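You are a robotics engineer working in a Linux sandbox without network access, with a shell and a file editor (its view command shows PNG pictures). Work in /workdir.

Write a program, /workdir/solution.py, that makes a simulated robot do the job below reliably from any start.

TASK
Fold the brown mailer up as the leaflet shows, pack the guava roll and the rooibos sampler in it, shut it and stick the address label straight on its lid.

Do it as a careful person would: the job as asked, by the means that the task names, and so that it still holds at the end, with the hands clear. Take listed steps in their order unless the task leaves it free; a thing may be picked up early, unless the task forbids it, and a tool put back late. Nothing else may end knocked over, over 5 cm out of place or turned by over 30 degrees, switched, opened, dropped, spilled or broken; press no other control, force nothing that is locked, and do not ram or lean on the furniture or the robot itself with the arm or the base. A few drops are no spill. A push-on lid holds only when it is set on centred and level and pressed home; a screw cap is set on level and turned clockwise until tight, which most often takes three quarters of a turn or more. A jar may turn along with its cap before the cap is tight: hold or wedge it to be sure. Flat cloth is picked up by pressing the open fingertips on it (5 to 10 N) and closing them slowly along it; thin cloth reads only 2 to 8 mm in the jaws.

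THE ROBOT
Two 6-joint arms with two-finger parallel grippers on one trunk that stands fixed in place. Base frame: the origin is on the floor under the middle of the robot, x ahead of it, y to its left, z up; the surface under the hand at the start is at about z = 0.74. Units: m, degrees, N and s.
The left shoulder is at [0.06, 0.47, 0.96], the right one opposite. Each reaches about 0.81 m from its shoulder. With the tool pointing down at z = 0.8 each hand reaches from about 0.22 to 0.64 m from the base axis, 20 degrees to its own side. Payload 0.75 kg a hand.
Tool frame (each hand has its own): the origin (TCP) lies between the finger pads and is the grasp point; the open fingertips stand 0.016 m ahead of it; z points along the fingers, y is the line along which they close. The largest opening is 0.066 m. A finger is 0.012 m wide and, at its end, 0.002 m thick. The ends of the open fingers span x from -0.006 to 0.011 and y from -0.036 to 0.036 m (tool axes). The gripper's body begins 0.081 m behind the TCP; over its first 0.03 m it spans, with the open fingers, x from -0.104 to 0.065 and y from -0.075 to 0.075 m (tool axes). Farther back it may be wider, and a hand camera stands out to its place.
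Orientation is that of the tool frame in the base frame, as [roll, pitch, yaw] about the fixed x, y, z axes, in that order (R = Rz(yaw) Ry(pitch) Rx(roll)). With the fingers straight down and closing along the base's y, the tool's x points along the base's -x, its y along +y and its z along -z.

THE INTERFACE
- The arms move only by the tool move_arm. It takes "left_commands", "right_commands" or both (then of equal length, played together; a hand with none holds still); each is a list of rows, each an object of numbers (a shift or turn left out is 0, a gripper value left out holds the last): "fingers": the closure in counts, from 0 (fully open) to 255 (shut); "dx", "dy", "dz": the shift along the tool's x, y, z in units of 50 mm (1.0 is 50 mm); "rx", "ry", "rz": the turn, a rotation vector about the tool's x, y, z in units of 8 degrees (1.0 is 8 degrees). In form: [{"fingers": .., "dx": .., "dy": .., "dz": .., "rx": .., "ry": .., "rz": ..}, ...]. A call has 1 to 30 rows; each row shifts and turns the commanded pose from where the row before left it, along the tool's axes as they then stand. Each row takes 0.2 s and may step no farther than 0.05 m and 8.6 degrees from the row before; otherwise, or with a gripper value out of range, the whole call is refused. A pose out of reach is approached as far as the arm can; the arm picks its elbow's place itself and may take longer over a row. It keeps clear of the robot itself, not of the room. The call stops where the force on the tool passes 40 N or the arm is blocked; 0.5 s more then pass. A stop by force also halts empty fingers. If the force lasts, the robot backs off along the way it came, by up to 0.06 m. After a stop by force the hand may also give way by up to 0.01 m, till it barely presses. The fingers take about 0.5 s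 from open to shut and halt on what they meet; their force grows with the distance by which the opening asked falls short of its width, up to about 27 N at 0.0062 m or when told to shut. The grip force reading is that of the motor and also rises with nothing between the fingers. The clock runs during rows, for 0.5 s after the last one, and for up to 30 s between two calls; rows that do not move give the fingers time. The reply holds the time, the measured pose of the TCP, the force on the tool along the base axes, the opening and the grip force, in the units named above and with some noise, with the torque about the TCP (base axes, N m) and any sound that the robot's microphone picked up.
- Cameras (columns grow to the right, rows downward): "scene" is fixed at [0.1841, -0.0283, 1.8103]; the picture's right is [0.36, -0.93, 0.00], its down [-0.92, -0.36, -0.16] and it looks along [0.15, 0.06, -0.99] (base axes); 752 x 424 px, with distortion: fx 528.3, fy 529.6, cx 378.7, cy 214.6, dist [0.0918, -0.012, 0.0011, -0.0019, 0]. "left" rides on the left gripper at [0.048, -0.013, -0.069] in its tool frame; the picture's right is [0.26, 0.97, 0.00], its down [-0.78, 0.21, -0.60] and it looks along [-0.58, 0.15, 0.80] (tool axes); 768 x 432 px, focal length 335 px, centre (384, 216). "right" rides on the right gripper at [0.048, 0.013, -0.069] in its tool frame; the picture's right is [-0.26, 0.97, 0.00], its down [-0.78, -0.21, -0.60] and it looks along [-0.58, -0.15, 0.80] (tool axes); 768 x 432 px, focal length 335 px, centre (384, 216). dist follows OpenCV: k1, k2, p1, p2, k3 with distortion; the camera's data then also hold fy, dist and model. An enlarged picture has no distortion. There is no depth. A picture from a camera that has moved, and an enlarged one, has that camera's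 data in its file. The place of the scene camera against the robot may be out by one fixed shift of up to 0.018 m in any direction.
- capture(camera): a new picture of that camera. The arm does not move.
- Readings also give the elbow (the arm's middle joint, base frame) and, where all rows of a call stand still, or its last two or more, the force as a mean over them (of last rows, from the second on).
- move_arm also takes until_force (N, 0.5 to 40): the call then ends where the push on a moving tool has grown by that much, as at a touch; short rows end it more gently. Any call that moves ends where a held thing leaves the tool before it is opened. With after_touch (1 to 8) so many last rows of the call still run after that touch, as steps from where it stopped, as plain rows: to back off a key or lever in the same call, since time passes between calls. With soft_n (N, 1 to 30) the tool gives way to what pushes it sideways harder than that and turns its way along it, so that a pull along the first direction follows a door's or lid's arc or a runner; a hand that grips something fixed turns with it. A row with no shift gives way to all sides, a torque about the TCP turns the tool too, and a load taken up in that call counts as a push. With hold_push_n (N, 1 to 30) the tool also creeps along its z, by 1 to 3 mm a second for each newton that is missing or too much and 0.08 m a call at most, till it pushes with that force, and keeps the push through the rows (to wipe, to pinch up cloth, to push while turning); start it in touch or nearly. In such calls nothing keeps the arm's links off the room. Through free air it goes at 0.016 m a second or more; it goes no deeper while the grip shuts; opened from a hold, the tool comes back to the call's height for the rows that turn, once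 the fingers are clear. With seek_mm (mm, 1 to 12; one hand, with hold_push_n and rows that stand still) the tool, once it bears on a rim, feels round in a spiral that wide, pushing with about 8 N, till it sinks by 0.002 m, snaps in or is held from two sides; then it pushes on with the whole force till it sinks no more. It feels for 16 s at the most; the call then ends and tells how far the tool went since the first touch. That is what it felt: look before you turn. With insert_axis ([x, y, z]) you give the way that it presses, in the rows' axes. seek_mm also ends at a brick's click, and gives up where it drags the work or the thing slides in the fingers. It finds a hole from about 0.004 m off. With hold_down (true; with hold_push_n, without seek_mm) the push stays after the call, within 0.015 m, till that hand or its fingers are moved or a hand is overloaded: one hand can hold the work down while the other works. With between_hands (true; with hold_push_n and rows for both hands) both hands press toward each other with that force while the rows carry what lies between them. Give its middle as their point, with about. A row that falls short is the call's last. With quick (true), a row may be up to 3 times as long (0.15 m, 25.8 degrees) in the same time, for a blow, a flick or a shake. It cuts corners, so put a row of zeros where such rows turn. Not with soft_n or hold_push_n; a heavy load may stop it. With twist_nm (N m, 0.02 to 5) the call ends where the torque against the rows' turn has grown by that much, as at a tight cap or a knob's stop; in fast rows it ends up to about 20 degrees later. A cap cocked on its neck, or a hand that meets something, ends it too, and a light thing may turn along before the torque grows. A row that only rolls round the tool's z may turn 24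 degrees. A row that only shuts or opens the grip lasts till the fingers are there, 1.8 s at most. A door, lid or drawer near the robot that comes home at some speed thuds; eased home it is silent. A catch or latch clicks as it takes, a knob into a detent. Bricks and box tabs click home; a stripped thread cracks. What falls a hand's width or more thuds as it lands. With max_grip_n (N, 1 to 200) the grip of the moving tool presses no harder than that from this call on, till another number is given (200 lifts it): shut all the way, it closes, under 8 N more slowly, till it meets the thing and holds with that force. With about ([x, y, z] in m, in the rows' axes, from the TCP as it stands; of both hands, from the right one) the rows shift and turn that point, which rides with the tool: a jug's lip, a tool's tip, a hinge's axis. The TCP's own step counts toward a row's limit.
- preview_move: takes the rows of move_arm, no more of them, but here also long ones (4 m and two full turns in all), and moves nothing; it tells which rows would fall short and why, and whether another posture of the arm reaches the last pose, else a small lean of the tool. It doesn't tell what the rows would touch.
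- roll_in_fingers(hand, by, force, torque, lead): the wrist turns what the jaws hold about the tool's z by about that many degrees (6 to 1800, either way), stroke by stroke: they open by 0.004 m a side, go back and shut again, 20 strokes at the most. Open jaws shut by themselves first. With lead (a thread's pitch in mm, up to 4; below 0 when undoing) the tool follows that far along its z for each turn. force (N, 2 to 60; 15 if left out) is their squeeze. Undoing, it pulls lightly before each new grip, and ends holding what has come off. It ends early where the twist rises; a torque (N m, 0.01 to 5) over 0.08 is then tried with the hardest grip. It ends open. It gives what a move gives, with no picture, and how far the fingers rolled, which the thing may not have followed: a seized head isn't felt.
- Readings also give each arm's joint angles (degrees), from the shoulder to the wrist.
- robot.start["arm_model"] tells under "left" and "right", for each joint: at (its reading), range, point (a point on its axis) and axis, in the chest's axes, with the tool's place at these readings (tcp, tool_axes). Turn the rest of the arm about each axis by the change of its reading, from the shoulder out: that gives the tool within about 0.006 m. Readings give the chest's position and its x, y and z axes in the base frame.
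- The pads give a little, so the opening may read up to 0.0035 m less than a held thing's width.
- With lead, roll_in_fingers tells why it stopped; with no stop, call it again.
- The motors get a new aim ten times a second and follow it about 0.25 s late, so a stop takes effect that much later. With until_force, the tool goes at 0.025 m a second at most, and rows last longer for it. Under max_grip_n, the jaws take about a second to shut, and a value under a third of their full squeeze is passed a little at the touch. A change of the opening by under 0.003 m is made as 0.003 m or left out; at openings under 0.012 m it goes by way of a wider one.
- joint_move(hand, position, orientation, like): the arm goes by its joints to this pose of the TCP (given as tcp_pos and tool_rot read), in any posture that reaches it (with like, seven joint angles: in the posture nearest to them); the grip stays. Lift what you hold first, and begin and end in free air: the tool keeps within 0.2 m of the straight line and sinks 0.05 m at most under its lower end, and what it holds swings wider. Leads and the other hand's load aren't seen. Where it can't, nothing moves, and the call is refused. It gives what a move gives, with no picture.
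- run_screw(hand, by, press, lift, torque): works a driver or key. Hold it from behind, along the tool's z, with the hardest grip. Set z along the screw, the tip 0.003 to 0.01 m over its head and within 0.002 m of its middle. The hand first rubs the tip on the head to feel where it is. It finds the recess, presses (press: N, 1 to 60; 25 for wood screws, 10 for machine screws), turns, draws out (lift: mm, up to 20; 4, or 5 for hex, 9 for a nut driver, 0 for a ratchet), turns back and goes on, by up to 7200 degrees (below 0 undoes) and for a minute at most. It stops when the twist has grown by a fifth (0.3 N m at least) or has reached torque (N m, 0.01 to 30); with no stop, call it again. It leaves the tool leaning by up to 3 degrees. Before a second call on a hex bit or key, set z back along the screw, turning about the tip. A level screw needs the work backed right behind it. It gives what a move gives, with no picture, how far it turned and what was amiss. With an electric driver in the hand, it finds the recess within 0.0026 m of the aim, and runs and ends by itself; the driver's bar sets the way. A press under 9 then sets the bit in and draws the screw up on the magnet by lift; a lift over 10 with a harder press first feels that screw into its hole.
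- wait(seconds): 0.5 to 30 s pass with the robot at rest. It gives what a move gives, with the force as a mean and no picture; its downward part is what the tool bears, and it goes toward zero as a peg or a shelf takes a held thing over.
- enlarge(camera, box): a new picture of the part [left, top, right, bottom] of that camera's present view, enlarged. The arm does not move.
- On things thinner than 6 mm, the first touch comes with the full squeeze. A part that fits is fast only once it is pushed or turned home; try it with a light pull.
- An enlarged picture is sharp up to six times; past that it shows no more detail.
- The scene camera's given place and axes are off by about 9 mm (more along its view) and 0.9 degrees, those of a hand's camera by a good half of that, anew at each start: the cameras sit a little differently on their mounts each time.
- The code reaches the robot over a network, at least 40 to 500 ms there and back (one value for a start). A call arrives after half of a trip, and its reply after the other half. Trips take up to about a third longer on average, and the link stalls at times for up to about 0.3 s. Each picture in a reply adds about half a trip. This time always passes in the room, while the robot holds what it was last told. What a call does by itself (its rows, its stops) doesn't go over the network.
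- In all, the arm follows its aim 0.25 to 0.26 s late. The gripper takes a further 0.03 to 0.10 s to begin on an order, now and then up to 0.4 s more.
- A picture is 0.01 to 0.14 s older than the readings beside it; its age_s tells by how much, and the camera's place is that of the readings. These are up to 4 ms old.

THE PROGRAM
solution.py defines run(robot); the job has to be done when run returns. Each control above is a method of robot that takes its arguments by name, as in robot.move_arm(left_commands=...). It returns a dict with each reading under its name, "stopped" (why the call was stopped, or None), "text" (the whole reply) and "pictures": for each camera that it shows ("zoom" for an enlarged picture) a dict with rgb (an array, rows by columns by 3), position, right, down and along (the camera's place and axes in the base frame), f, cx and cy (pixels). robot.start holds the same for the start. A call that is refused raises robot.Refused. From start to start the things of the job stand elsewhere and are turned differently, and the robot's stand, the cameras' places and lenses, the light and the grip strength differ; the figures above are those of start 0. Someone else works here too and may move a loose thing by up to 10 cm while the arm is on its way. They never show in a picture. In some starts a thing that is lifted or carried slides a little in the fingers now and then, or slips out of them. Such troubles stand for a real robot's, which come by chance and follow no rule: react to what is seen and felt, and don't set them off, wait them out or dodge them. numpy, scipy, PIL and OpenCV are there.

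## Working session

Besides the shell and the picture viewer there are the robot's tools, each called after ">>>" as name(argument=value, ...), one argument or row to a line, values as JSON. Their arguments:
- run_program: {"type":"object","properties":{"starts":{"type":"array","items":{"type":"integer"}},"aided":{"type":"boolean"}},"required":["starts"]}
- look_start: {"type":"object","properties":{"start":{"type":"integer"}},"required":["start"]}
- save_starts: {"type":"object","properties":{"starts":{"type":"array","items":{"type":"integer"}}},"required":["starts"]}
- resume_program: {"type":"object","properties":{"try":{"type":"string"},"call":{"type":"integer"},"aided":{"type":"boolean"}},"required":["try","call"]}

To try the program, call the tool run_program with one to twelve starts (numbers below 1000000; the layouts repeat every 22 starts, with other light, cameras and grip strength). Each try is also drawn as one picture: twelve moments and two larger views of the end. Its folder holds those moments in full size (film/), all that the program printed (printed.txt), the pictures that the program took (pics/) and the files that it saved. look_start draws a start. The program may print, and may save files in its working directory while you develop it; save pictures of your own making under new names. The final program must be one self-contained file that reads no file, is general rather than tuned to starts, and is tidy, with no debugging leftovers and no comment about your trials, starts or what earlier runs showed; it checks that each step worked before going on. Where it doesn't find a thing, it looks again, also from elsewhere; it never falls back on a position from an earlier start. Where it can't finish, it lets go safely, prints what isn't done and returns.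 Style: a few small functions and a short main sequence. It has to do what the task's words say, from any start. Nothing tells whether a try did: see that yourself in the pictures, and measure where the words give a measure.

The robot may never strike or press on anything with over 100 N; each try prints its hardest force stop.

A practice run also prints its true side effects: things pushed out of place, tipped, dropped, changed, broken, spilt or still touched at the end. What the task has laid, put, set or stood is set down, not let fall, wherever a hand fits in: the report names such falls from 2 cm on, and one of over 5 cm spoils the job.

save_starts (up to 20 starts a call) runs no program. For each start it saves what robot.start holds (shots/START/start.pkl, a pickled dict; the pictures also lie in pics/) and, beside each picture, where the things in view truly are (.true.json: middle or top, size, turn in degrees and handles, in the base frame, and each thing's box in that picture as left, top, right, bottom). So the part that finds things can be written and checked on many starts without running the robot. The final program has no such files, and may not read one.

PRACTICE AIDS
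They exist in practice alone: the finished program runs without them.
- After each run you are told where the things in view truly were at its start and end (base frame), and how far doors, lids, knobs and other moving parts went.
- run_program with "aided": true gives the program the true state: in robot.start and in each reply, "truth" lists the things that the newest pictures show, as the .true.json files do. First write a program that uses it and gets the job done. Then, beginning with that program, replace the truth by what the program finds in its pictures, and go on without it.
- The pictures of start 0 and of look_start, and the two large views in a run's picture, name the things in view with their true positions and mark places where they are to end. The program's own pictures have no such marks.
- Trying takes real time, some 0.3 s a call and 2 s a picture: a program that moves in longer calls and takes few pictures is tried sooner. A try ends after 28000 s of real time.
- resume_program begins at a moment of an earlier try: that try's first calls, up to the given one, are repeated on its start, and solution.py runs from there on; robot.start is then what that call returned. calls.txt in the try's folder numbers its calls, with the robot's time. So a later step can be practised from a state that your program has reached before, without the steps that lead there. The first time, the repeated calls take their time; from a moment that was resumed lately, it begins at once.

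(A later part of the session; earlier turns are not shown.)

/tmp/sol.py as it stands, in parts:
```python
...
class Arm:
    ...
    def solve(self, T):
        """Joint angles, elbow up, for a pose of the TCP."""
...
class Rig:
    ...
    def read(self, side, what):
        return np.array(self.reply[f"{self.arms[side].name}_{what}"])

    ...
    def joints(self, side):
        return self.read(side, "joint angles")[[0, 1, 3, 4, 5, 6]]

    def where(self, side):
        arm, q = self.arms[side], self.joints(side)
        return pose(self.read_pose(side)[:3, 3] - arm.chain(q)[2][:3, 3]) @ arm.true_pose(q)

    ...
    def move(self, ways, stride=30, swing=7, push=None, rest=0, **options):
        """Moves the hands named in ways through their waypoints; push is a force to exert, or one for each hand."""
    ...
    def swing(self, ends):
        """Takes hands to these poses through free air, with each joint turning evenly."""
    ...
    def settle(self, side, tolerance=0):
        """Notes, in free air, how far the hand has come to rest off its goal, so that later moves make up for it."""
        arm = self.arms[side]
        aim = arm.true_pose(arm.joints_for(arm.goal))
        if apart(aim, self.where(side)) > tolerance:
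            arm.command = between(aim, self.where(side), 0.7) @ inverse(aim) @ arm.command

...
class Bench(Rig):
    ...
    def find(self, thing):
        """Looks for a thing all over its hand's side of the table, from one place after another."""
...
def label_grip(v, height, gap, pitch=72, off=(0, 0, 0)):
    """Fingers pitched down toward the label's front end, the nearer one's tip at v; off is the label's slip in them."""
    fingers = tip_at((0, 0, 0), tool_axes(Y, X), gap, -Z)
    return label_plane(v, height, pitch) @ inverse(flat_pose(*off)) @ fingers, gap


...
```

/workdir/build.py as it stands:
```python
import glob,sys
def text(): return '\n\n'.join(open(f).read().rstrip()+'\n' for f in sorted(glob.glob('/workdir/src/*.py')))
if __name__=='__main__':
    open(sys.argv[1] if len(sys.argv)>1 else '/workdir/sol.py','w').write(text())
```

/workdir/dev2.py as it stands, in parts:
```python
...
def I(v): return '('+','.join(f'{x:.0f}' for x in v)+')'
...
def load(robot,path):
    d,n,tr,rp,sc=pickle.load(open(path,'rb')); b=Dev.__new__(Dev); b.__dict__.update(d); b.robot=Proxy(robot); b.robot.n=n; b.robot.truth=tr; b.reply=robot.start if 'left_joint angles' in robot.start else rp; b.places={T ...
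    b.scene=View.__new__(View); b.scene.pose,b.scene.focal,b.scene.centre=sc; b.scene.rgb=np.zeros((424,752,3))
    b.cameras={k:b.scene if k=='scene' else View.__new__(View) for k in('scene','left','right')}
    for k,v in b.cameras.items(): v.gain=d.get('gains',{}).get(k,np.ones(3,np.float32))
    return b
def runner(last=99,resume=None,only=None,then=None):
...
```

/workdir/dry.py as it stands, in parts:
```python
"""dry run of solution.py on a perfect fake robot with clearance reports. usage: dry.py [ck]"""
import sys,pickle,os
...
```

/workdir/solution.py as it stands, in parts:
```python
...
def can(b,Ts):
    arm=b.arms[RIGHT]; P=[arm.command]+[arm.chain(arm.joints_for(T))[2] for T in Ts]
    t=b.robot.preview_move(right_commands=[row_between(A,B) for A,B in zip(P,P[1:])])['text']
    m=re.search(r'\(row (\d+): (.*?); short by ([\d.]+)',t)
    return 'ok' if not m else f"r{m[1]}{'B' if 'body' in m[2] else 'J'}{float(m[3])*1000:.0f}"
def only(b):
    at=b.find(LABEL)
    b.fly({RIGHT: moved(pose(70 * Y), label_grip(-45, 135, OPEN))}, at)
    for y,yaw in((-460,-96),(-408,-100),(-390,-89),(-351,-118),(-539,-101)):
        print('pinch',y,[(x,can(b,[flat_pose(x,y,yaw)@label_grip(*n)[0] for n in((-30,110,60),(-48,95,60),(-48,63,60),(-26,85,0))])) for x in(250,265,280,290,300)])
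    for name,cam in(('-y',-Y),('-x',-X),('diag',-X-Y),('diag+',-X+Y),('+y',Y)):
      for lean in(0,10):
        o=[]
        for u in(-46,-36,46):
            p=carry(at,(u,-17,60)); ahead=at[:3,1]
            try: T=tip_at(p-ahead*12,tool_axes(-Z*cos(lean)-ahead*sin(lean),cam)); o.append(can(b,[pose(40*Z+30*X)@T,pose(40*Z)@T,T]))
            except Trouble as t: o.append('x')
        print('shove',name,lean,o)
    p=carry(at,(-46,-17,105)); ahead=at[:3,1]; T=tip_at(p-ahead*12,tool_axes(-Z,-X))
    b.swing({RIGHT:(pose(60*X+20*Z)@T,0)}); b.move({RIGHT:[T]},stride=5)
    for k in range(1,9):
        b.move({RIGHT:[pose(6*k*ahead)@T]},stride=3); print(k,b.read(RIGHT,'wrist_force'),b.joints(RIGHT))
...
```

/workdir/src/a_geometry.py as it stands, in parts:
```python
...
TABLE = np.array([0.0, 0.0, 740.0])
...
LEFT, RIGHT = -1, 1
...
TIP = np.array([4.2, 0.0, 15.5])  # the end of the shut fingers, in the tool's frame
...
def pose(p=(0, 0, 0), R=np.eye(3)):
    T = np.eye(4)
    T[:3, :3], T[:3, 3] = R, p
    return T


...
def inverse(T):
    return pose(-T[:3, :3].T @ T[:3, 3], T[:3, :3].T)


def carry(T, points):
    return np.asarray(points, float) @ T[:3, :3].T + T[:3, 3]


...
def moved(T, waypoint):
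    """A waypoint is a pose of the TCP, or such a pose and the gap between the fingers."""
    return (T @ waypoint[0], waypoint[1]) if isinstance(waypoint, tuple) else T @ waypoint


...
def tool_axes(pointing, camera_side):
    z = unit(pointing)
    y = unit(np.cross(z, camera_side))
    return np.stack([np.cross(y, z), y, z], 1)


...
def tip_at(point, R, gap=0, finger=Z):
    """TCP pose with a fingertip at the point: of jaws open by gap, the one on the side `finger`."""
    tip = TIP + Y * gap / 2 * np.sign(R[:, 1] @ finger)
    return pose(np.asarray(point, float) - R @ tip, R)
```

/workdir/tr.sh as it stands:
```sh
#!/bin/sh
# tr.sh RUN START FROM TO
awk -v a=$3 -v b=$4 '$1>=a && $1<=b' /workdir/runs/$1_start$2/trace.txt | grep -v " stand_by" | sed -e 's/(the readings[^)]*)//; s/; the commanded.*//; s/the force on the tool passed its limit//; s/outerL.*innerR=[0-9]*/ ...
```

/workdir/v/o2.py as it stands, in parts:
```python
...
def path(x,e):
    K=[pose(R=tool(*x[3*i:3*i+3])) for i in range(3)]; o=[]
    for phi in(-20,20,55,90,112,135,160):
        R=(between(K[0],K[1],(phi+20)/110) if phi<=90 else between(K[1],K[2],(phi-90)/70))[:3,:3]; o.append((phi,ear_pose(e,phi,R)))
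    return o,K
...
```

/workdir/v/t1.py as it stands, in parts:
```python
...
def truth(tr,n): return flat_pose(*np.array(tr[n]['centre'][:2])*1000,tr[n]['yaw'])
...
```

>>> resume_program(
  try="077_start243",
  call=137,
  aided=true,
)

```text
start 243: the program ran to its end; ended at 263 s after 81 calls; force stops 0; side effects: none; picture: runs/078_start243/film.png
truly, at the start (base frame, m): brown mailer middle [0.311, -0.003, 0.741], turned -95.0 degrees; guava roll middle [0.492, 0.204, 0.748], turned -67.0 degrees; brown mailer inside top [0.315, -0.004, 0.743], turned -95.0 degrees; rooibos sampler middle [0.326, 0.305, 0.749], turned -117.0 degrees; address label middle [0.241, -0.46, 0.815], turned -96.0 degrees; brown mailer left inner wall middle [0.326, 0.184, 0.741], turned to 0.0 degrees (shut 90.0, open 0.0); brown mailer left wall top middle [0.323, 0.152, 0.741], turned to 0.0 degrees (shut 90.0, open 0.0); brown mailer left outer wall middle [0.321, 0.119, 0.741], turned to -0.0 degrees (shut 90.0, open 0.0); brown mailer left back ear middle [0.404, 0.104, 0.741], turned to 0.0 degrees (shut 90.0, open 0.0); brown mailer left lid wing middle [0.49, 0.086, 0.741], turned to 0.0 degrees (shut 90.0, open 0.0); brown mailer left front ear middle [0.236, 0.118, 0.741], turned to -0.0 degrees (shut 90.0, open 0.0); brown mailer back wall middle [0.397, -0.01, 0.741], turned to -0.0 degrees (shut 90.0, open 0.0); white plug middle [0.388, 0.418, 0.746], turned 168.0 degrees; brown mailer lid middle [0.481, -0.017, 0.741], turned to -0.0 degrees (shut 90.0, open 0.0); brown mailer front wall middle [0.225, 0.004, 0.741], turned to 0.0 degrees (shut 90.0, open 0.0); brown mailer right outer wall middle [0.301, -0.126, 0.741], turned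 to -0.0 degrees (shut 90.0, open 0.0)
truly, at the end (base frame, m): brown mailer middle [0.319, -0.015, 0.742], turned -91.0 degrees; guava roll middle [0.493, 0.275, 0.748], turned -66.0 degrees; brown mailer inside top [0.323, -0.016, 0.743], turned -91.0 degrees; rooibos sampler middle [0.326, 0.305, 0.749], turned -117.0 degrees; address label middle [0.241, -0.46, 0.815], turned -96.0 degrees; label feeder middle [0.283, -0.464, 0.777], turned -96.0 degrees; brown mailer right inner wall middle [0.316, -0.204, 0.742], turned to 0.0 degrees (shut 90.0, open 0.0); brown mailer right wall top middle [0.316, -0.171, 0.742], turned to 0.0 degrees (shut 90.0, open 0.0); blue plug middle [0.326, 0.46, 0.746], turned 168.0 degrees; brown mailer right outer wall middle [0.317, -0.138, 0.742], turned to 0.0 degrees (shut 90.0, open 0.0); brown mailer right front ear middle [0.232, -0.129, 0.742], turned to 0.0 degrees (shut 90.0, open 0.0); white plug middle [0.388, 0.418, 0.746], turned 168.0 degrees; brown mailer right back ear middle [0.402, -0.131, 0.742], turned to 0.0 degrees (shut 90.0, open 0.0); mailer leaflet middle [0.658, -0.386, 0.873], turned -105.0 degrees; brown mailer right lid wing middle [0.488, -0.122, 0.742], turned to 0.0 degrees (shut 90.0, open 0.0); brown mailer front wall middle [0.233, -0.014, 0.742], turned to 0.0 degrees (shut 90.0, open 0.0)
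truly, parts that move: brown mailer left inner wall turns from 90 (shut) to 0 (open) degrees: 0 at the start, 0 to 0 on the way, -0 at the end; brown mailer left wall top turns from 90 (shut) to 0 (open) degrees: 0 at the start, 0 to 0 on the way, -0 at the end; brown mailer left outer wall turns from 90 (shut) to 0 (open) degrees: -0 at the start, -0 to -0 on the way, 0 at the end; brown mailer left back ear turns from 90 (shut) to 0 (open) degrees: 0 at the start, 0 to 0 on the way, -0 at the end; brown mailer left lid wing turns from 90 (shut) to 0 (open) degrees: 0 at the start, 0 to 0 on the way, 0 at the end; brown mailer left front ear turns from 90 (shut) to 0 (open) degrees: -0 at the start, -0 to -0 on the way, 0 at the end; brown mailer back wall turns from 90 (shut) to 0 (open) degrees: -0 at the start, -0 to -0 on the way, -0 at the end; brown mailer lid turns from 90 (shut) to 0 (open) degrees: -0 at the start, -0 to -0 on the way, 0 at the end
pinch -460 [(250, 'r2B6'), (265, 'r3B28'), (280, 'r3B4'), (290, 'ok'), (300, 'ok')]
pinch -408 [(250, 'r3B18'), (265, 'ok'), (280, 'ok'), (290, 'ok'), (300, 'ok')]
pinch -390 [(250, 'r3B19'), (265, 'ok'), (280, 'ok'), (290, 'ok'), (300, 'ok')]
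pinch -351 [(250, 'ok'), (265, 'ok'), (280, 'ok'), (290, 'ok'), (300, 'ok')]
pinch -539 [(250, 'r2B10'), (265, 'r3B32'), (280, 'r3B9'), (290, 'ok'), (300, 'ok')]
shove -y 0 ['r3B23', 'r3B33', 'r2B13']
shove -y 10 ['ok', 'r3B4', 'r2B5']
shove -x 0 ['ok', 'ok', 'r3B15']
shove -x 10 ['ok', 'ok', 'ok']
shove diag 0 ['ok', 'r3B4', 'r2B6']
shove diag 10 ['ok', 'ok', 'r3B23']
shove diag+ 0 ['r3B8', 'r3B15', 'r3B26']
shove diag+ 10 ['ok', 'ok', 'r3B5']
shove +y 0 ['r3B23', 'r3B29', 'r2B14']
shove +y 10 ['ok', 'ok', 'r2B4']
1 [-9.4 -2.3  0.3] [ 22.6 -18.6 151.2  -5.2  47.9  23.9]
2 [-8.9 -1.1  0.8] [ 21.7 -17.6 150.4  -5.2  47.8  23.1]
3 [-8.3 -1.9 -0.2] [ 20.9 -16.5 149.2  -5.2  47.7  22.2]
4 [-9.5 -2.6 -0.3] [ 20.1 -15.5 148.5  -5.2  47.5  21.5]
5 [-8.4 -2.2  1.7] [ 19.5 -14.1 147.3  -5.2  47.3  21.1]
6 [-7.6 -1.6 -0.2] [ 18.6 -13.3 146.3  -5.2  47.3  20.1]
7 [-8.1 -1.5  1.9] [ 18.2 -11.9 145.3  -5.3  47.   19.7]
8 [-8.7 -1.3  0.8] [ 17.6 -11.1 144.3  -5.3  47.   19.1]
```

```bash
cd /workdir && python - <<'EOF'
s=open('solution.py').read()
s=s[:s.index('def only')]+'''def fd(b):
    t=b.robot.truth['address label']; return I([*np.array(t['centre'])*1000-TABLE,t['yaw'],t['tilt'],b.robot.n-t['n']])
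def only(b):
    at=b.find(LABEL)
    p=carry(at,(-44,-17,62)); ahead=at[:3,1]; T=tip_at(p-ahead*16,tool_axes(-Z,-ahead))
    b.swing({RIGHT:(pose(40*X+90*Z)@T,0)}); b.move({RIGHT:[pose(25*Z)@T]},stride=15,rest=1); b.settle(RIGHT); b.move({RIGHT:[T]},stride=4)
    for k in range(1,12):
        b.move({RIGHT:[pose(6*k*ahead)@T]},stride=3); print(6*k,b.read(RIGHT,'wrist_force'),I(carry(inverse(at)@b.where(RIGHT),TIP)),fd(b))
    b.move({RIGHT:[pose(45*ahead)@T,pose(45*ahead+90*Z)@T]})
    at=b.find(LABEL); print(fd(b),b.robot.truth['label feeder']['centre'])
    b.fly({RIGHT: moved(pose(40 * X), label_grip(-45, 135, OPEN))}, at)
    print(can(b,[at@label_grip(*n)[0] for n in((-48,95,60),(-48,63,60),(-26,85,0))]))
run=runner(resume=('077_start243',4),only=only)
'''
open('solution.py','w').write(s)
EOF
grep -n "def tip_at" -A8 src/a_geometry.py; grep -n "^TIP" src/*.py; grep -n "def tool_axes" -A6 src/a_geometry.py
```

```text
141:def tip_at(point, R, gap=0, finger=Z):
142-    """TCP pose with a fingertip at the point: of jaws open by gap, the one on the side `finger`."""
143-    tip = TIP + Y * gap / 2 * np.sign(R[:, 1] @ finger)
144-    return pose(np.asarray(point, float) - R @ tip, R)
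src/a_geometry.py:22:TIP = np.array([4.2, 0.0, 15.5])  # the end of the shut fingers, in the tool's frame
119:def tool_axes(pointing, camera_side):
120-    z = unit(pointing)
121-    y = unit(np.cross(z, camera_side))
122-    return np.stack([np.cross(y, z), y, z], 1)
123-
124-
125-def heading(azimuth):
```

>>> resume_program(
  try="077_start243",
  call=137,
  aided=true,
)

```text
start 243: the program crashed; ended at 238 s after 16 calls; force stops 1, the hardest at 42 N; side effects: parcel label feed is still touched; picture: runs/079_start243/film.png
truly, at the start (base frame, m): brown mailer middle [0.311, -0.003, 0.741], turned -95.0 degrees; guava roll middle [0.492, 0.204, 0.748], turned -67.0 degrees; brown mailer inside top [0.315, -0.004, 0.743], turned -95.0 degrees; rooibos sampler middle [0.326, 0.305, 0.749], turned -117.0 degrees; address label middle [0.241, -0.46, 0.815], turned -96.0 degrees; brown mailer left inner wall middle [0.326, 0.184, 0.741], turned to 0.0 degrees (shut 90.0, open 0.0); brown mailer left wall top middle [0.323, 0.152, 0.741], turned to 0.0 degrees (shut 90.0, open 0.0); brown mailer left outer wall middle [0.321, 0.119, 0.741], turned to -0.0 degrees (shut 90.0, open 0.0); brown mailer left back ear middle [0.404, 0.104, 0.741], turned to 0.0 degrees (shut 90.0, open 0.0); brown mailer left lid wing middle [0.49, 0.086, 0.741], turned to 0.0 degrees (shut 90.0, open 0.0); brown mailer left front ear middle [0.236, 0.118, 0.741], turned to -0.0 degrees (shut 90.0, open 0.0); brown mailer back wall middle [0.397, -0.01, 0.741], turned to -0.0 degrees (shut 90.0, open 0.0); white plug middle [0.388, 0.418, 0.746], turned 168.0 degrees; brown mailer lid middle [0.481, -0.017, 0.741], turned to -0.0 degrees (shut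 90.0, open 0.0); brown mailer front wall middle [0.225, 0.004, 0.741], turned to 0.0 degrees (shut 90.0, open 0.0); brown mailer right outer wall middle [0.301, -0.126, 0.741], turned to -0.0 degrees (shut 90.0, open 0.0)
truly, at the end (base frame, m): brown mailer middle [0.319, -0.015, 0.742], turned -91.0 degrees; guava roll middle [0.493, 0.275, 0.748], turned -66.0 degrees; brown mailer inside top [0.323, -0.016, 0.743], turned -91.0 degrees; rooibos sampler middle [0.326, 0.305, 0.749], turned -117.0 degrees; address label middle [0.241, -0.46, 0.815], turned -96.0 degrees; label feeder middle [0.283, -0.464, 0.777], turned -96.0 degrees; brown mailer right inner wall middle [0.316, -0.204, 0.742], turned to 0.0 degrees (shut 90.0, open 0.0); brown mailer right wall top middle [0.316, -0.171, 0.742], turned to 0.0 degrees (shut 90.0, open 0.0); blue plug middle [0.326, 0.46, 0.746], turned 168.0 degrees; brown mailer right front ear middle [0.232, -0.129, 0.742], turned to 0.0 degrees (shut 90.0, open 0.0); brown mailer right outer wall middle [0.317, -0.138, 0.742], turned to 0.0 degrees (shut 90.0, open 0.0); white plug middle [0.388, 0.418, 0.746], turned 168.0 degrees; red plug middle [0.392, 0.612, 0.746], turned 168.0 degrees; brown mailer right back ear middle [0.402, -0.131, 0.742], turned to 0.0 degrees (shut 90.0, open 0.0); brown mailer right lid wing middle [0.488, -0.122, 0.742], turned to 0.0 degrees (shut 90.0, open 0.0); brown mailer front wall middle [0.233, -0.014, 0.742], turned to 0.0 degrees (shut 90.0, open 0.0)
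truly, parts that move: brown mailer left inner wall turns from 90 (shut) to 0 (open) degrees: 0 at the start, 0 to 0 on the way, -0 at the end; brown mailer left wall top turns from 90 (shut) to 0 (open) degrees: 0 at the start, 0 to 0 on the way, 0 at the end; brown mailer left outer wall turns from 90 (shut) to 0 (open) degrees: -0 at the start, -0 to -0 on the way, -0 at the end; brown mailer left back ear turns from 90 (shut) to 0 (open) degrees: 0 at the start, 0 to 0 on the way, 0 at the end; brown mailer left lid wing turns from 90 (shut) to 0 (open) degrees: 0 at the start, 0 to 0 on the way, 0 at the end; brown mailer left front ear turns from 90 (shut) to 0 (open) degrees: -0 at the start, -0 to -0 on the way, -0 at the end; brown mailer back wall turns from 90 (shut) to 0 (open) degrees: -0 at the start, -0 to -0 on the way, -0 at the end; brown mailer lid turns from 90 (shut) to 0 (open) degrees: -0 at the start, -0 to -0 on the way, -0 at the end
6 [-18.2  -3.4  12.6] (-44,-28,62) (241,-460,75,-96,0,0)
12 [-29.6  -2.7  24.8] (-44,-28,62) (241,-460,75,-96,0,0)
Traceback (most recent call last):
  File "/workdir/dev2.py", line 100, in run
    if only: only(b)
             ~~~~^^^
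  File "solution.py", line 16, in only
    b.move({RIGHT:[pose(6*k*ahead)@T]},stride=3); print(6*k,b.read(RIGHT,'wrist_force'),I(carry(inverse(at)@b.where(RIGHT),TIP)),fd(b))
    ~~~~~~^^^^^^^^^^^^^^^^^^^^^^^^^^^^^^^^^^^^^^
  File "/workdir/dev2.py", line 59, in move
    try: Bench.move(s,*a,**k)
         ~~~~~~~~~~^^^^^^^^^^
  File "sol.py", line 316, in move
    self.play({side: rows[side] + [{}] * rest for side in ways}, **options)
    ~~~~~~~~~^^^^^^^^^^^^^^^^^^^^^^^^^^^^^^^^^^^^^^^^^^^^^^^^^^^^^^^^^^^^^^
  File "/workdir/dev2.py", line 56, in play
    try: Bench.play(s,rows,**k)
         ~~~~~~~~~~^^^^^^^^^^^^
  File "sol.py", line 346, in play
    raise (Slip if "left the tool" in self.reply["stopped"] else Trouble)(self.reply["stopped"])
sol.Trouble: stopped in row 3 (right hand): the force on the tool passed its limit at 42 N (the readings are from after the stop); the commanded pose is now the measured one
```

```bash
cd /workdir && cat > /tmp/a.py <<'EOF'
import glob,pickle,sys,re,os
sys.path.insert(0,'/workdir'); os.chdir('/tmp')
from dev2 import *
for f in sorted(glob.glob('/workdir/runs/079_start243/ck/*.pkl')):
    d,n,tr,rp,sc=pickle.load(open(f,'rb')); a=d['arms'][RIGHT]
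    q=np.array(rp['right_joint angles'])[[0,1,3,4,5,6]]
    print(n,q,'cmd-q',a.solve(a.command)-q,rp['right_wrist_force'],rp['right_torque'])
print(tr['label feeder'],tr['address label'])
EOF
python /tmp/a.py; ls runs/079_start243/film runs/079_start243/pics
```

```text
139 [ 24.3 -29.7 124.4  -5.8  86.2  -8.8] cmd-q [ 0.6 -0.4  0.3 -0.4 -0.   0.1] [7.9, 3.1, 3.8] [0.16, -0.25, 0.05]
143 [ 19.6 -20.3 141.2  -5.7  59.9  27.2] cmd-q [-0.1  1.   0.3 -0.6 -0.8  0.5] [1.0, 1.3, 5.7] [-0.12, 0.24, 0.03]
145 [ 24.2 -17.1 154.7  -5.8  43.2  32.3] cmd-q [-0.3  1.   0.2 -0.5 -0.7 -0.5] [3.3, 0.2, 6.0] [-0.09, 0.26, -0.09]
147 [ 23.9 -11.  156.5  -6.5  34.6  32.1] cmd-q [-0.1  1.2  0.4  0.  -0.4 -0.3] [2.3, 0.0, 6.8] [-0.06, 0.26, -0.07]
149 [ 22.5 -10.1 155.8  -5.6  34.5  29.9] cmd-q [ 0.1  1.2 -0.9 -0.9 -0.3  0.6] [-18.2, -3.4, 12.6] [-0.04, -0.3, 0.08]
151 [ 22.1  -9.5 155.2  -5.3  35.3  29.5] cmd-q [-0.4  1.6 -1.3 -1.2 -1.   0.2] [-29.6, -2.7, 24.8] [0.26, -0.34, -0.12]
153 [ 22.5  -9.4 155.1  -5.3  35.6  29.9] cmd-q [-0.1 -0.  -0.  -0.   0.   0. ] [1.3, 3.0, 1.2] [0.05, -0.05, -0.08]
{'name': 'label feeder', 'centre': [0.283, -0.464, 0.777], 'size': [0.12, 0.118, 0.075], 'yaw': -96.0, 'tilt': 0, 'foot_top_z': [0.74, 0.815], 'n': 153} {'name': 'address label', 'centre': [0.241, -0.46, 0.815], 'size': [0.06, 0.082, 0.0], 'yaw': -96.0, 'tilt': 0, 'foot_top_z': [0.814, 0.816], 'n': 153}
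runs/079_start243/film:
00_221s.png
01_221s.png
02_221s.png
03_234s.png
04_234s.png
05_234s.png
06_234s.png
07_234s.png
08_234s.png
09_238s.png
10_238s.png
11_238s.png

runs/079_start243/pics:
165_zoom.json
165_zoom.png
168_zoom.json
168_zoom.png
169_right.json
169_right.png
```

View /workdir/runs/079_start243/film.png

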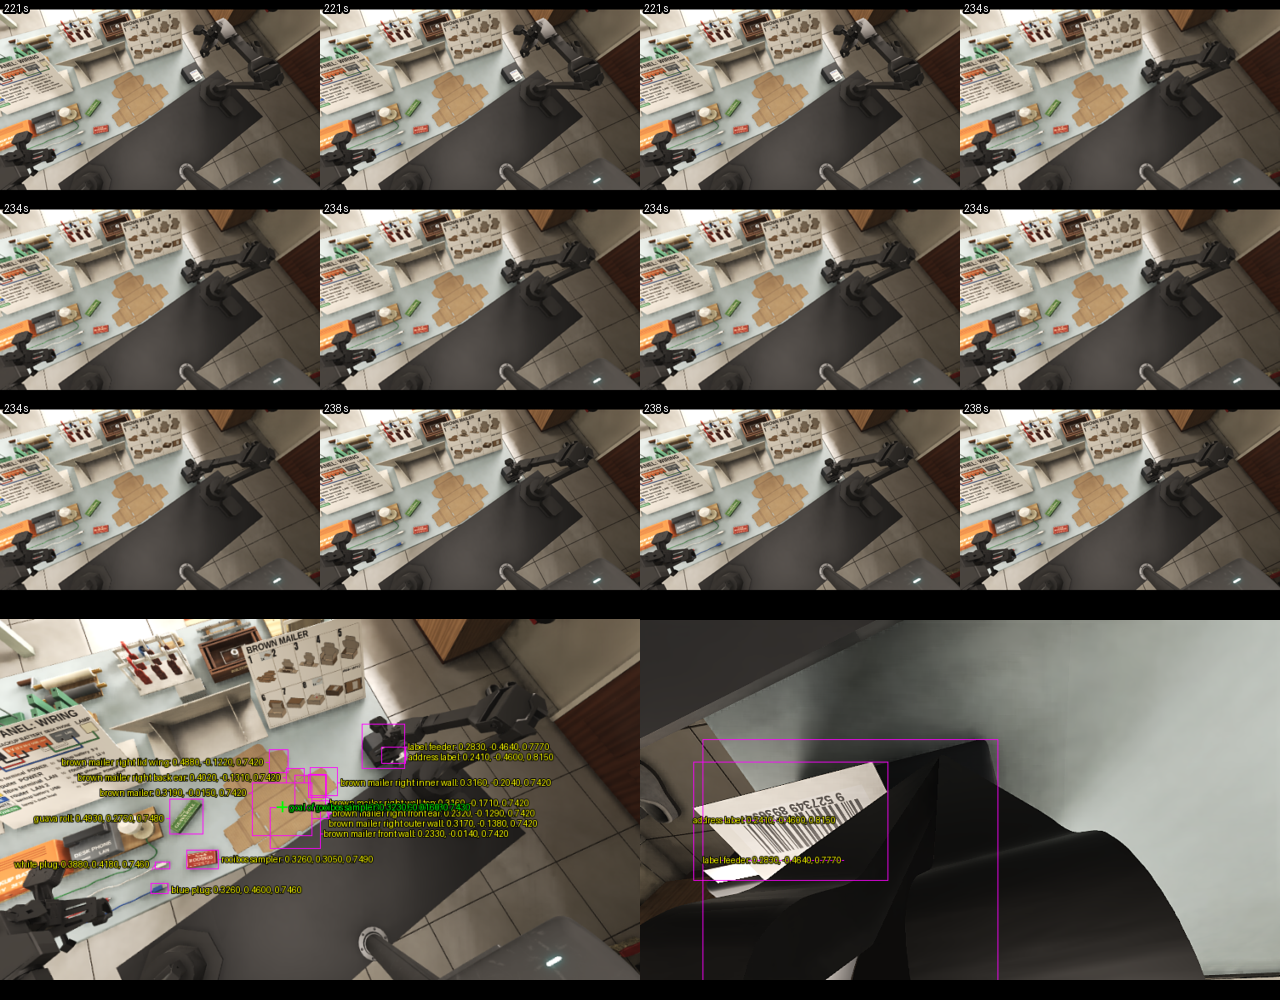

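```bash
cd /workdir && python - <<'EOF'
s=open('solution.py').read()
s=s[:s.index('def only')]+'''def only(b):
    at=b.find(LABEL)
    p=carry(at,(-44,-17,58)); ahead=at[:3,1]; T=tip_at(p-ahead*18,tool_axes(-Z,-ahead))
    b.swing({RIGHT:(pose(40*X+90*Z)@T,0)}); b.move({RIGHT:[pose(25*Z)@T]},stride=15,rest=1); b.settle(RIGHT); b.move({RIGHT:[T]},stride=4)
    up=0; arm=b.arms[RIGHT]
    for k in range(1,16):
        b.move({RIGHT:[pose(4*k*ahead+up*Z)@T]},stride=3); F=b.read(RIGHT,'wrist_force'); print(4*k,round(up,1),F,I(carry(inverse(at)@b.where(RIGHT),TIP)),fd(b),arm.solve(arm.command)-b.joints(RIGHT))
        up+=np.clip((F[2]-1)/6,-1,3)
    b.move({RIGHT:[pose(40*ahead+up*Z)@T,pose(40*ahead+90*Z)@T]})
    at=b.find(LABEL); print(fd(b),b.robot.truth['label feeder']['centre'])
    b.fly({RIGHT: moved(pose(40 * X), label_grip(-45, 135, OPEN))}, at)
    print(can(b,[at@label_grip(*n)[0] for n in((-48,95,60),(-48,63,60),(-26,85,0))]))
run=runner(resume=('077_start243',4),only=only)
'''
open('solution.py','w').write(s)
EOF
```

```text
(no output)
```

>>> resume_program(
  try="077_start243",
  call=137,
  aided=true,
)

```text
start 243: the program crashed; ended at 242 s after 22 calls; force stops 1, the hardest at 40 N; side effects: parcel label feed is still touched; picture: runs/080_start243/film.png
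truly, at the start (base frame, m): brown mailer middle [0.311, -0.003, 0.741], turned -95.0 degrees; guava roll middle [0.492, 0.204, 0.748], turned -67.0 degrees; brown mailer inside top [0.315, -0.004, 0.743], turned -95.0 degrees; rooibos sampler middle [0.326, 0.305, 0.749], turned -117.0 degrees; address label middle [0.241, -0.46, 0.815], turned -96.0 degrees; brown mailer left inner wall middle [0.326, 0.184, 0.741], turned to 0.0 degrees (shut 90.0, open 0.0); brown mailer left wall top middle [0.323, 0.152, 0.741], turned to 0.0 degrees (shut 90.0, open 0.0); brown mailer left outer wall middle [0.321, 0.119, 0.741], turned to -0.0 degrees (shut 90.0, open 0.0); brown mailer left back ear middle [0.404, 0.104, 0.741], turned to 0.0 degrees (shut 90.0, open 0.0); brown mailer left lid wing middle [0.49, 0.086, 0.741], turned to 0.0 degrees (shut 90.0, open 0.0); brown mailer left front ear middle [0.236, 0.118, 0.741], turned to -0.0 degrees (shut 90.0, open 0.0); brown mailer back wall middle [0.397, -0.01, 0.741], turned to -0.0 degrees (shut 90.0, open 0.0); white plug middle [0.388, 0.418, 0.746], turned 168.0 degrees; brown mailer lid middle [0.481, -0.017, 0.741], turned to -0.0 degrees (shut 90.0, open 0.0); brown mailer front wall middle [0.225, 0.004, 0.741], turned to 0.0 degrees (shut 90.0, open 0.0); brown mailer right outer wall middle [0.301, -0.126, 0.741], turned to -0.0 degrees (shut 90.0, open 0.0)
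truly, at the end (base frame, m): brown mailer middle [0.319, -0.015, 0.742], turned -91.0 degrees; guava roll middle [0.493, 0.275, 0.748], turned -66.0 degrees; brown mailer inside top [0.323, -0.016, 0.743], turned -91.0 degrees; rooibos sampler middle [0.326, 0.305, 0.749], turned -117.0 degrees; address label middle [0.244, -0.46, 0.815], turned -97.0 degrees; label feeder middle [0.286, -0.465, 0.777], turned -97.0 degrees; brown mailer right inner wall middle [0.316, -0.204, 0.742], turned to 0.0 degrees (shut 90.0, open 0.0); brown mailer right wall top middle [0.316, -0.171, 0.742], turned to 0.0 degrees (shut 90.0, open 0.0); blue plug middle [0.326, 0.46, 0.746], turned 168.0 degrees; brown mailer right front ear middle [0.232, -0.129, 0.742], turned to 0.0 degrees (shut 90.0, open 0.0); brown mailer right outer wall middle [0.317, -0.138, 0.742], turned to 0.0 degrees (shut 90.0, open 0.0); white plug middle [0.388, 0.418, 0.746], turned 168.0 degrees; red plug middle [0.392, 0.612, 0.746], turned 168.0 degrees; brown mailer right back ear middle [0.402, -0.131, 0.742], turned to 0.0 degrees (shut 90.0, open 0.0); brown mailer right lid wing middle [0.488, -0.122, 0.742], turned to 0.0 degrees (shut 90.0, open 0.0); brown mailer front wall middle [0.233, -0.014, 0.742], turned to 0.0 degrees (shut 90.0, open 0.0)
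truly, parts that move: brown mailer left inner wall turns from 90 (shut) to 0 (open) degrees: 0 at the start, 0 to 0 on the way, -0 at the end; brown mailer left wall top turns from 90 (shut) to 0 (open) degrees: 0 at the start, 0 to 0 on the way, 0 at the end; brown mailer left outer wall turns from 90 (shut) to 0 (open) degrees: -0 at the start, -0 to -0 on the way, -0 at the end; brown mailer left back ear turns from 90 (shut) to 0 (open) degrees: 0 at the start, 0 to 0 on the way, 0 at the end; brown mailer left lid wing turns from 90 (shut) to 0 (open) degrees: 0 at the start, 0 to 0 on the way, 0 at the end; brown mailer left front ear turns from 90 (shut) to 0 (open) degrees: -0 at the start, -0 to -0 on the way, -0 at the end; brown mailer back wall turns from 90 (shut) to 0 (open) degrees: -0 at the start, -0 to -0 on the way, -0 at the end; brown mailer lid turns from 90 (shut) to 0 (open) degrees: -0 at the start, -0 to -0 on the way, -0 at the end
4 0 [-13.8  -3.1   5.9] (-44,-30,58) (241,-460,75,-96,0,0) [-0.1  1.1 -0.7 -0.3 -0.2  0.1]
8 0.8 [-15.9  -0.2   9.6] (-44,-31,58) (241,-460,75,-96,0,0) [-0.2  1.  -0.9 -1.  -0.   0.5]
12 2.2 [-21.6   3.4   3.4] (-44,-31,58) (241,-460,75,-96,0,0) [-0.5  0.7 -1.1 -1.5 -0.4  0.4]
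16 2.6 [-30.1   3.4  14.8] (-44,-31,58) (241,-460,75,-96,0,0) [-0.8  0.9 -1.5 -1.7 -0.9  0.3]
20 5.0 [-32.1   4.3  13.2] (-44,-27,60) (244,-460,75,-97,0,0) [-0.5  0.7 -1.4 -1.9 -0.9  0.4]
Traceback (most recent call last):
  File "/workdir/dev2.py", line 100, in run
    if only: only(b)
             ~~~~^^^
  File "solution.py", line 17, in only
    b.move({RIGHT:[pose(4*k*ahead+up*Z)@T]},stride=3); F=b.read(RIGHT,'wrist_force'); print(4*k,round(up,1),F,I(carry(inverse(at)@b.where(RIGHT),TIP)),fd(b),arm.solve(arm.command)-b.joints(RIGHT))
    ~~~~~~^^^^^^^^^^^^^^^^^^^^^^^^^^^^^^^^^^^^^^^^^^^
  File "/workdir/dev2.py", line 59, in move
    try: Bench.move(s,*a,**k)
         ~~~~~~~~~~^^^^^^^^^^
  File "sol.py", line 316, in move
    self.play({side: rows[side] + [{}] * rest for side in ways}, **options)
    ~~~~~~~~~^^^^^^^^^^^^^^^^^^^^^^^^^^^^^^^^^^^^^^^^^^^^^^^^^^^^^^^^^^^^^^
  File "/workdir/dev2.py", line 56, in play
    try: Bench.play(s,rows,**k)
         ~~~~~~~~~~^^^^^^^^^^^^
  File "sol.py", line 346, in play
    raise (Slip if "left the tool" in self.reply["stopped"] else Trouble)(self.reply["stopped"])
sol.Trouble: stopped in row 2 (right hand): the force on the tool passed its limit at 40 N (the readings are from after the stop); the commanded pose is now the measured one
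```

```bash
cd /workdir && python - <<'EOF'
s=open('solution.py').read()
s=s[:s.index('def only')]+'''def only(b):
    at=b.find(LABEL); fr=at@pose(-46*X); arm=b.arms[RIGHT]
    b.fly({RIGHT: moved(pose(40 * X), label_grip(-25, 135, OPEN))}, fr)
    b.go({RIGHT: [label_grip(-25, 95, OPEN,75), label_grip(-25, 75, OPEN,75)]}, fr, stride=10, rest=1)
    b.settle(RIGHT)
    for v,z in((-25,62),(-17,62),(-12,65),(-7,68),(0,68),(8,68),(16,68),(24,68),(32,68),(38,68)):
        try: b.go({RIGHT:label_grip(v,z,OPEN,75)},fr,stride=2)
        except Trouble as t: print(str(t)[:90]); break
        F=b.read(RIGHT,'wrist_force'); print(v,z,F,I(carry(inverse(fr)@b.where(RIGHT),TIP)-carry(inverse(fr)@arm.goal,TIP)),fd(b),arm.solve(arm.command)-b.joints(RIGHT))
    b.go({RIGHT:[label_grip(v-15,68,OPEN,75),label_grip(v-15,130,OPEN,75)]},fr)
    at=b.find(LABEL); print(fd(b),b.robot.truth['label feeder']['centre'])
    b.fly({RIGHT: moved(pose(40 * X), label_grip(-45, 135, OPEN))}, at)
    print(can(b,[at@label_grip(*n)[0] for n in((-48,95,60),(-48,63,60),(-26,85,0))]))
run=runner(resume=('077_start243',4),only=only)
'''
open('solution.py','w').write(s)
EOF
```

```text
(no output)
```

>>> resume_program(
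  try="077_start243",
  call=137,
  aided=true,
)

```text
start 243: the program ran to its end; ended at 261 s after 37 calls; force stops 0; side effects: none; picture: runs/081_start243/film.png
truly, at the start (base frame, m): brown mailer middle [0.311, -0.003, 0.741], turned -95.0 degrees; guava roll middle [0.492, 0.204, 0.748], turned -67.0 degrees; brown mailer inside top [0.315, -0.004, 0.743], turned -95.0 degrees; rooibos sampler middle [0.326, 0.305, 0.749], turned -117.0 degrees; address label middle [0.241, -0.46, 0.815], turned -96.0 degrees; brown mailer left inner wall middle [0.326, 0.184, 0.741], turned to 0.0 degrees (shut 90.0, open 0.0); brown mailer left wall top middle [0.323, 0.152, 0.741], turned to 0.0 degrees (shut 90.0, open 0.0); brown mailer left outer wall middle [0.321, 0.119, 0.741], turned to -0.0 degrees (shut 90.0, open 0.0); brown mailer left back ear middle [0.404, 0.104, 0.741], turned to 0.0 degrees (shut 90.0, open 0.0); brown mailer left lid wing middle [0.49, 0.086, 0.741], turned to 0.0 degrees (shut 90.0, open 0.0); brown mailer left front ear middle [0.236, 0.118, 0.741], turned to -0.0 degrees (shut 90.0, open 0.0); brown mailer back wall middle [0.397, -0.01, 0.741], turned to -0.0 degrees (shut 90.0, open 0.0); white plug middle [0.388, 0.418, 0.746], turned 168.0 degrees; brown mailer lid middle [0.481, -0.017, 0.741], turned to -0.0 degrees (shut 90.0, open 0.0); brown mailer front wall middle [0.225, 0.004, 0.741], turned to 0.0 degrees (shut 90.0, open 0.0); brown mailer right outer wall middle [0.301, -0.126, 0.741], turned to -0.0 degrees (shut 90.0, open 0.0)
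truly, at the end (base frame, m): brown mailer middle [0.319, -0.015, 0.742], turned -91.0 degrees; guava roll middle [0.493, 0.275, 0.748], turned -66.0 degrees; brown mailer inside top [0.323, -0.016, 0.743], turned -91.0 degrees; rooibos sampler middle [0.326, 0.305, 0.749], turned -117.0 degrees; address label middle [0.28, -0.456, 0.815], turned -110.0 degrees; label feeder middle [0.32, -0.47, 0.777], turned -110.0 degrees; blue plug middle [0.326, 0.46, 0.746], turned 168.0 degrees; white plug middle [0.388, 0.418, 0.746], turned 168.0 degrees; red plug middle [0.392, 0.612, 0.746], turned 168.0 degrees; brown mailer right inner wall middle [0.316, -0.204, 0.742], turned to 0.0 degrees (shut 90.0, open 0.0); brown mailer right wall top middle [0.316, -0.171, 0.742], turned to 0.0 degrees (shut 90.0, open 0.0); brown mailer right outer wall middle [0.317, -0.138, 0.742], turned to 0.0 degrees (shut 90.0, open 0.0); brown mailer right front ear middle [0.232, -0.129, 0.742], turned to 0.0 degrees (shut 90.0, open 0.0); brown mailer right back ear middle [0.402, -0.131, 0.742], turned to 0.0 degrees (shut 90.0, open 0.0); mailer leaflet middle [0.658, -0.386, 0.873], turned -105.0 degrees; brown mailer left inner wall middle [0.321, 0.173, 0.742], turned to -0.0 degrees (shut 90.0, open 0.0)
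truly, parts that move: brown mailer left inner wall turns from 90 (shut) to 0 (open) degrees: 0 at the start, 0 to 0 on the way, -0 at the end; brown mailer left wall top turns from 90 (shut) to 0 (open) degrees: 0 at the start, 0 to 0 on the way, 0 at the end; brown mailer left outer wall turns from 90 (shut) to 0 (open) degrees: -0 at the start, -0 to -0 on the way, -0 at the end; brown mailer left back ear turns from 90 (shut) to 0 (open) degrees: 0 at the start, 0 to 0 on the way, 0 at the end; brown mailer left lid wing turns from 90 (shut) to 0 (open) degrees: 0 at the start, 0 to 0 on the way, 0 at the end; brown mailer left front ear turns from 90 (shut) to 0 (open) degrees: -0 at the start, -0 to -0 on the way, -0 at the end; brown mailer back wall turns from 90 (shut) to 0 (open) degrees: -0 at the start, -0 to -0 on the way, -0 at the end; brown mailer lid turns from 90 (shut) to 0 (open) degrees: -0 at the start, -0 to -0 on the way, -0 at the end
-25 62 [ 1.4 -0.3  5.6] (-0,-0,0) (241,-460,75,-96,0,0) [-0.2  0.9  0.5 -0.1 -0.8 -0.4]
-17 62 [-8.9 -2.6  2.4] (-1,0,-0) (241,-460,75,-96,0,0) [-0.3  0.8 -0.6 -0.3 -0.3  0.1]
-12 65 [-10.8  -0.2  -7.1] (0,-4,-3) (241,-461,76,-96,0,0) [-0.2  0.6 -0.8 -1.2  0.   0.5]
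-7 68 [-15.3   0.   -4.4] (-1,-6,-4) (243,-460,78,-96,1,0) [-0.6  0.4 -0.9 -1.2 -0.2 -0.4]
0 68 [-14.1   5.    1. ] (-2,-6,-3) (249,-455,78,-100,2,0) [-1.   0.6 -0.9 -1.  -0.5 -1.5]
8 68 [-18.2   4.6  -0.2] (-1,-8,-4) (254,-452,77,-103,1,0) [-1.   0.8 -1.4 -0.9 -0.6 -1.7]
16 68 [-19.1   4.6  -0.1] (-1,-8,-3) (262,-454,77,-104,1,0) [-0.7  0.9 -1.3 -1.  -0.5 -1.3]
24 68 [-20.    5.1   0.5] (-2,-7,-4) (269,-453,76,-107,0,0) [-1.   0.6 -1.3 -0.8 -0.3 -1.9]
32 68 [-17.8   4.3  -0.2] (-2,-7,-4) (276,-455,77,-108,0,0) [-0.8  0.7 -1.4 -1.1 -0.1 -1.4]
38 68 [-18.9   4.9  -0.1] (-3,-7,-4) (281,-455,77,-110,0,0) [-1.   0.4 -1.  -0.9 -0.5 -1.7]
(280,-456,75,-110,0,0) [0.32, -0.47, 0.777]
ok
```

```bash
cd /workdir && ./tr.sh 081 243 0 999 230 | grep SHORT
```

```text
(no output)
```

```bash
cd /workdir && cat src/g_folding.py | head -150; ./tr.sh 077 247 40 80 150
```

```text
# ---------------------------------------------------------------- folding the tray
# For each stage: the mailer's x, the y within the arms' reach, and the room (u, u, v, v) that it and the hands need.

FLAT_STAGE = (320, -60, 70, [(-220, 235, -60, 60), (-145, 145, -118, 118), (-200, 135, 160, 210)])
SIDE_STAGE = {LEFT: (422, -60, 70, [(-250, 222, -60, 80), (-145, 145, -118, 60)]),
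              RIGHT: (395, -40, 110, [(-100, 275, -80, 100)])}
PACKING_STAGE = (395, -35, 70, [(-140, 215, -60, 130), (-185, 255, 20, 90)])
FRONT_WALL, BACK_WALL, LEFT_WING = ("wall", FRONT), ("wall", BACK), ("wing", LEFT)


def any_angle(panel):
    return [{panel: angle} for angle in range(0, 121, 8)]


def arc(crease, out, angle, radius, under=0):
    """The point on, or so far under, a panel that lay flat along `out` and is raised by the angle."""
    return vec(*crease) + (out * cos(angle) + Z * sin(angle)) * radius + (out * sin(angle) - Z * cos(angle)) * under


def drag_blank(b, goal):
    """Drags the flat blank to that pose, with a fingertip of each hand on it."""
    skew = wrap(yaw_of(b.box) + 90)
    spots = {s: vec(s * 116, 84 if s * skew < 10 else 15, 3) for s in SIDES}
    hands = {s: AHEAD[:3, :3] @ inward(s, 10, 16) for s in SIDES}

    def on_blank(s, at, height=1):
        return tip_at(carry(at, spots[s] + height * Z), hands[s])

    b.swing({s: (on_blank(s, b.box, 110), 0) for s in SIDES})
    pushes = {s: b.press(s, spots[s], b.box[:3, :3].T @ hands[s], 12) for s in SIDES}
    b.move({s: [on_blank(s, between(b.box, goal, k / 4)) for k in (1, 2, 3, 4)] for s in SIDES}, push=pushes, stride=10)
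    for _ in range(2):
        lag = {s: (carry(goal, spots[s]) - carry(b.where(s), TIP)) * (X + Y) for s in SIDES}
        b.move({s: [pose(lag[s]) @ b.arms[s].goal] for s in SIDES}, push=pushes, stride=4)
    b.move({s: [pose(3 * Z) @ b.where(s), pose(90 * Z) @ b.where(s)] for s in SIDES})
    b.box = goal
    b.stand_by(*SIDES)


def square_up(b):
    goal = b.clear_place(*FLAT_STAGE)
    for _ in range(3):
        _, b.box = b.spot_blank()
        if apart(b.box, goal) < 14:
            return
        drag_blank(b, goal)
    raise Trouble("the mailer does not come along")


def wing_grip(wall, lid, wing, slant, out=25):
    """The left hand pinching the left wing, with back wall and lid at these slopes and the wing at this angle."""
    along, face = vec(0, cos(lid), sin(lid)), vec(0, -sin(lid), cos(lid))
    outward = face * sin(wing) - X * cos(wing)
    point = arc((-82.3, 56.6, 1.5), Y, wall, 59) + 70 * along + out * outward
    return tip_at(point, tool_axes(-outward * cos(slant) - along * sin(slant), along))


def raised_grip(wall):
    """The grip on the wing while the back wall is raised, with the wing bent to keep the hand clear."""
    stages = np.array([(12, 12, 38, 3), (30, 27, 27, 10), (60, 56, 6, 14), (75, 71, -4, 14), (120, 116, -4, 14),
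                       (137, 131, -8, 14), (152, 144, -8, 14)])
    return wing_grip(*(np.interp(wall, stages[:, 0], column) for column in stages.T))


def at_wing_edge(angle, radius, R):
    return tip_at(arc((-82.3, 182, 1.5), -X, angle, radius), R, OPEN, -X)


def rub_wing_up(b):
    def at(angle, radius):
        tilt = min(2 + 0.6 * angle, 28)
        return pose(-3 * Y) @ at_wing_edge(angle, radius, spin(X * (16 - 0.6 * tilt)) @ stacked_jaws(0, tilt, -Y))

    b.fly({LEFT: (pose(90 * Z) @ at(0, 62), OPEN)})
    b.rub_up(LEFT, at(0, 62), at(0, 38), [at(angle, 49) for angle in (0, 4, 12, 20, 30)], X)
    b.go({LEFT: [at(45, 38), at(60, 42), at(35, 68)]}, stride=8)
    b.lift(LEFT, 60)


def pinch_flat_wing(b):
    """Holds the lid down, rubs the left wing's edge up, gets a finger under it and pinches it."""
    R = stacked_jaws(6, 52, Y)
    b.fly({RIGHT: (tip_at((35, 185, 110), level_jaws(150, 40)), 0)})
    b.press(RIGHT, (35, 185, 4), level_jaws(150, 40), 18)
    b.angles.update({BACK_WALL: 0, "lid": 0})
    b.look()
    for _ in range(3):
        rub_wing_up(b)
        b.fly({LEFT: pose(70 * Z) @ at_wing_edge(15, 68, R)})
        b.look(any_angle(LEFT_WING))
        if b.angles[LEFT_WING] > 8:
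            break
    b.go({LEFT: [at_wing_edge(15, 68, R), at_wing_edge(7, 64, R)]})
    b.go({LEFT: [at_wing_edge(*place, R) for place in ((0, 60), (0, 42), (15, 40), (28, 36), (40, 26))]}, stride=5)
    b.go({LEFT: (wing_grip(0, 0, 45, -4), 0)}, stride=11, rest=2)
    b.expect_grip(LEFT, 1, 8, "the wing")
    b.lift(RIGHT, 50)


def pinch_raised_wing(b):
    grip = raised_grip(b.angles[BACK_WALL] + b.angles["lid"] / 2)
    b.fly({LEFT: (grip @ pose(-70 * Z), 50)})
    b.go({LEFT: grip}, stride=10)
    b.jaws(LEFT, 0)
    b.expect_grip(LEFT, 1, 8, "the wing")


def crease_front_wall(b):
    """Holds the front wall down and tips the rest up by the wing, which leaves the wall's edge off the table."""
    def tipped(angle, wing, slant):
        return turned_about(vec(0, -56.6, 1.5), X * angle) @ wing_grip(0, 0, wing, slant)

    b.fly({RIGHT: (tip_at((-10, -72, 50), level_jaws(-90, 7)), 0)})
    b.press(RIGHT, (-10, -72, 3), level_jaws(-90, 7), 21)
    b.go({LEFT: [tipped(*numbers) for numbers in ((8, 36, 0), (18, 20, 7), (30, 5, 10), (40, 0, 10), (50, 0, 10))]},
         stride=15)
    b.wait(4)
    b.go({LEFT: [tipped(35, 3, 10), tipped(22, 20, 8)]})
    b.lift(RIGHT, 50)
    b.box = flat_pose(FLAT_STAGE[0] + 25, b.box[1, 3], -90)
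    b.go({LEFT: [tipped(22, 20, 8), raised_grip(12)]}, stride=20)
    b.stand_by(RIGHT)
    b.angles.update({FRONT_WALL: 20, BACK_WALL: 10, "lid": 0, LEFT_WING: 38})
    b.look()


def raise_back_wall(b):
    """Folds the back wall far over by the wing, so that it springs back to about upright."""
    b.stand_by(*SIDES)
    b.look(any_angle(BACK_WALL))
    if b.angles[BACK_WALL] < 15 or FRONT_WALL not in b.angles:
        pinch_flat_wing(b)
        crease_front_wall(b)
    else:
        pinch_raised_wing(b)
    b.fly({RIGHT: (tip_at((200, 0, 100), level_jaws(0, 0)), OPEN)})
    b.press(RIGHT, (200, 0, 3), level_jaws(0, 0), 27, OPEN)
    for wall in (90, 120):
        b.go({LEFT: [raised_grip(angle) for angle in np.linspace(b.angles[BACK_WALL], wall, 6)[1:]]}, stride=15)
        b.angles.update({BACK_WALL: wall - 4, "lid": 0, LEFT_WING: -4})
        with suppress(Trouble):
            b.look()
    b.go({LEFT: [raised_grip(137), raised_grip(152)]}, stride=15)
    b.wait(30)
    b.expect_grip(LEFT, 1, 8, "the wing")
    upright = wing_grip(86, 86, 6, 14)
    b.go({LEFT: [raised_grip(137), raised_grip(120), raised_grip(105), upright]})
    b.lift(RIGHT, 110)
    b.stand_by(RIGHT)
    b.angles.update({BACK_WALL: 84, LEFT_WING: 8})
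40 CAL 2.9 2.9 -0.3 [-1.6 -0.5  0.1  6.  -1.   1.6] [-1.2 -0.2 -0.1  2.5  0.5 -1.3] [0.5 0.6 1.  0.5 1.2 0.4 0.5 0.6 0.5 0.5]
40 ## 1 find the other things and make room t=66 box (285,-135,-119)
42 find:896 R(256,89,270)e(2,1,-0)F(-7,7,4)g65.9 B(-3,-3,1,-0) 
44 find:897 SPOT addre True (295,-543,-102) true (296,-539,75,-101,0)
46 find:896 L(-447,-298,270)e(-0,-1,-0)F(-2,9,2)g65.9 B(-3,-3,1,-0) 
48 find:897 SPOT guava True (532,204,27) true (528,207,8,27,0)
50 shove:915 L(-381,76,119)e(-5,2,0)F(-0,-16,0)g0.0 B(-3,-3,1,-0) 
52 shove:916 L(-376,75,29)e(0,0,0)F(1,0,3)g0.0 B(-3,-3,1,-0) 
54 shove:918 L(-412,50,13)e(19,6,4)F(9,30,-11)g0.0 B(-3,-3,1,-0) 
56 shove:919 L(-402,37,16)e(0,0,0)F(1,-1,1)g0.0 B(-3,-3,1,-0)  STOP stopped in row 5 (left hand):  at 40 N 
56 !! Trying to find the other things and make room: stopped in row 5 (left hand):  at 40 N 
58 let_go:801 L(-402,37,16)e(0,-0,-0)F(1,-3,-9)g0.0 B(-3,-3,1,-0) 
60 let_go:805 L(-398,28,17)e(0,0,0)F(0,-4,1)g0.0 B(-3,-3,1,-0)  STOP stopped in row 4 (left hand):  at 40 N 
62 let_go:801 R(255,89,270)e(2,0,-0)F(0,-1,-3)g65.9 B(-3,-3,1,-0) 
66 find:896 R(253,91,268)e(-1,2,-2)F(-0,2,-8)g65.9 B(-3,-3,1,-0) 
68 find:897 SPOT addre True (295,-542,-102) true (296,-539,75,-101,0)
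70 find:896 L(-445,-299,269)e(2,-1,-1)F(-2,9,4)g65.9 B(-3,-3,1,-0) 
72 find:897 SPOT guava True (525,257,11) true (523,261,8,11,0)
74 find:896 L(-445,-300,269)e(2,-2,-1)F(-2,9,2)g65.9 B(-3,-3,1,-0) 
76 find:897 SPOT rooib True (325,229,40) true (323,231,9,-140,0)
76 ## 2 lay the mailer square t=112 box (285,-135,-119)
79 drag_b:950 L(-118,19,114)e(-2,4,1)F(-9,-15,0)g0.0 R(115,87,113)e(-1,3,-0)F(-1,3,6)g0.0 B(-3,-3,1,-0) 
```

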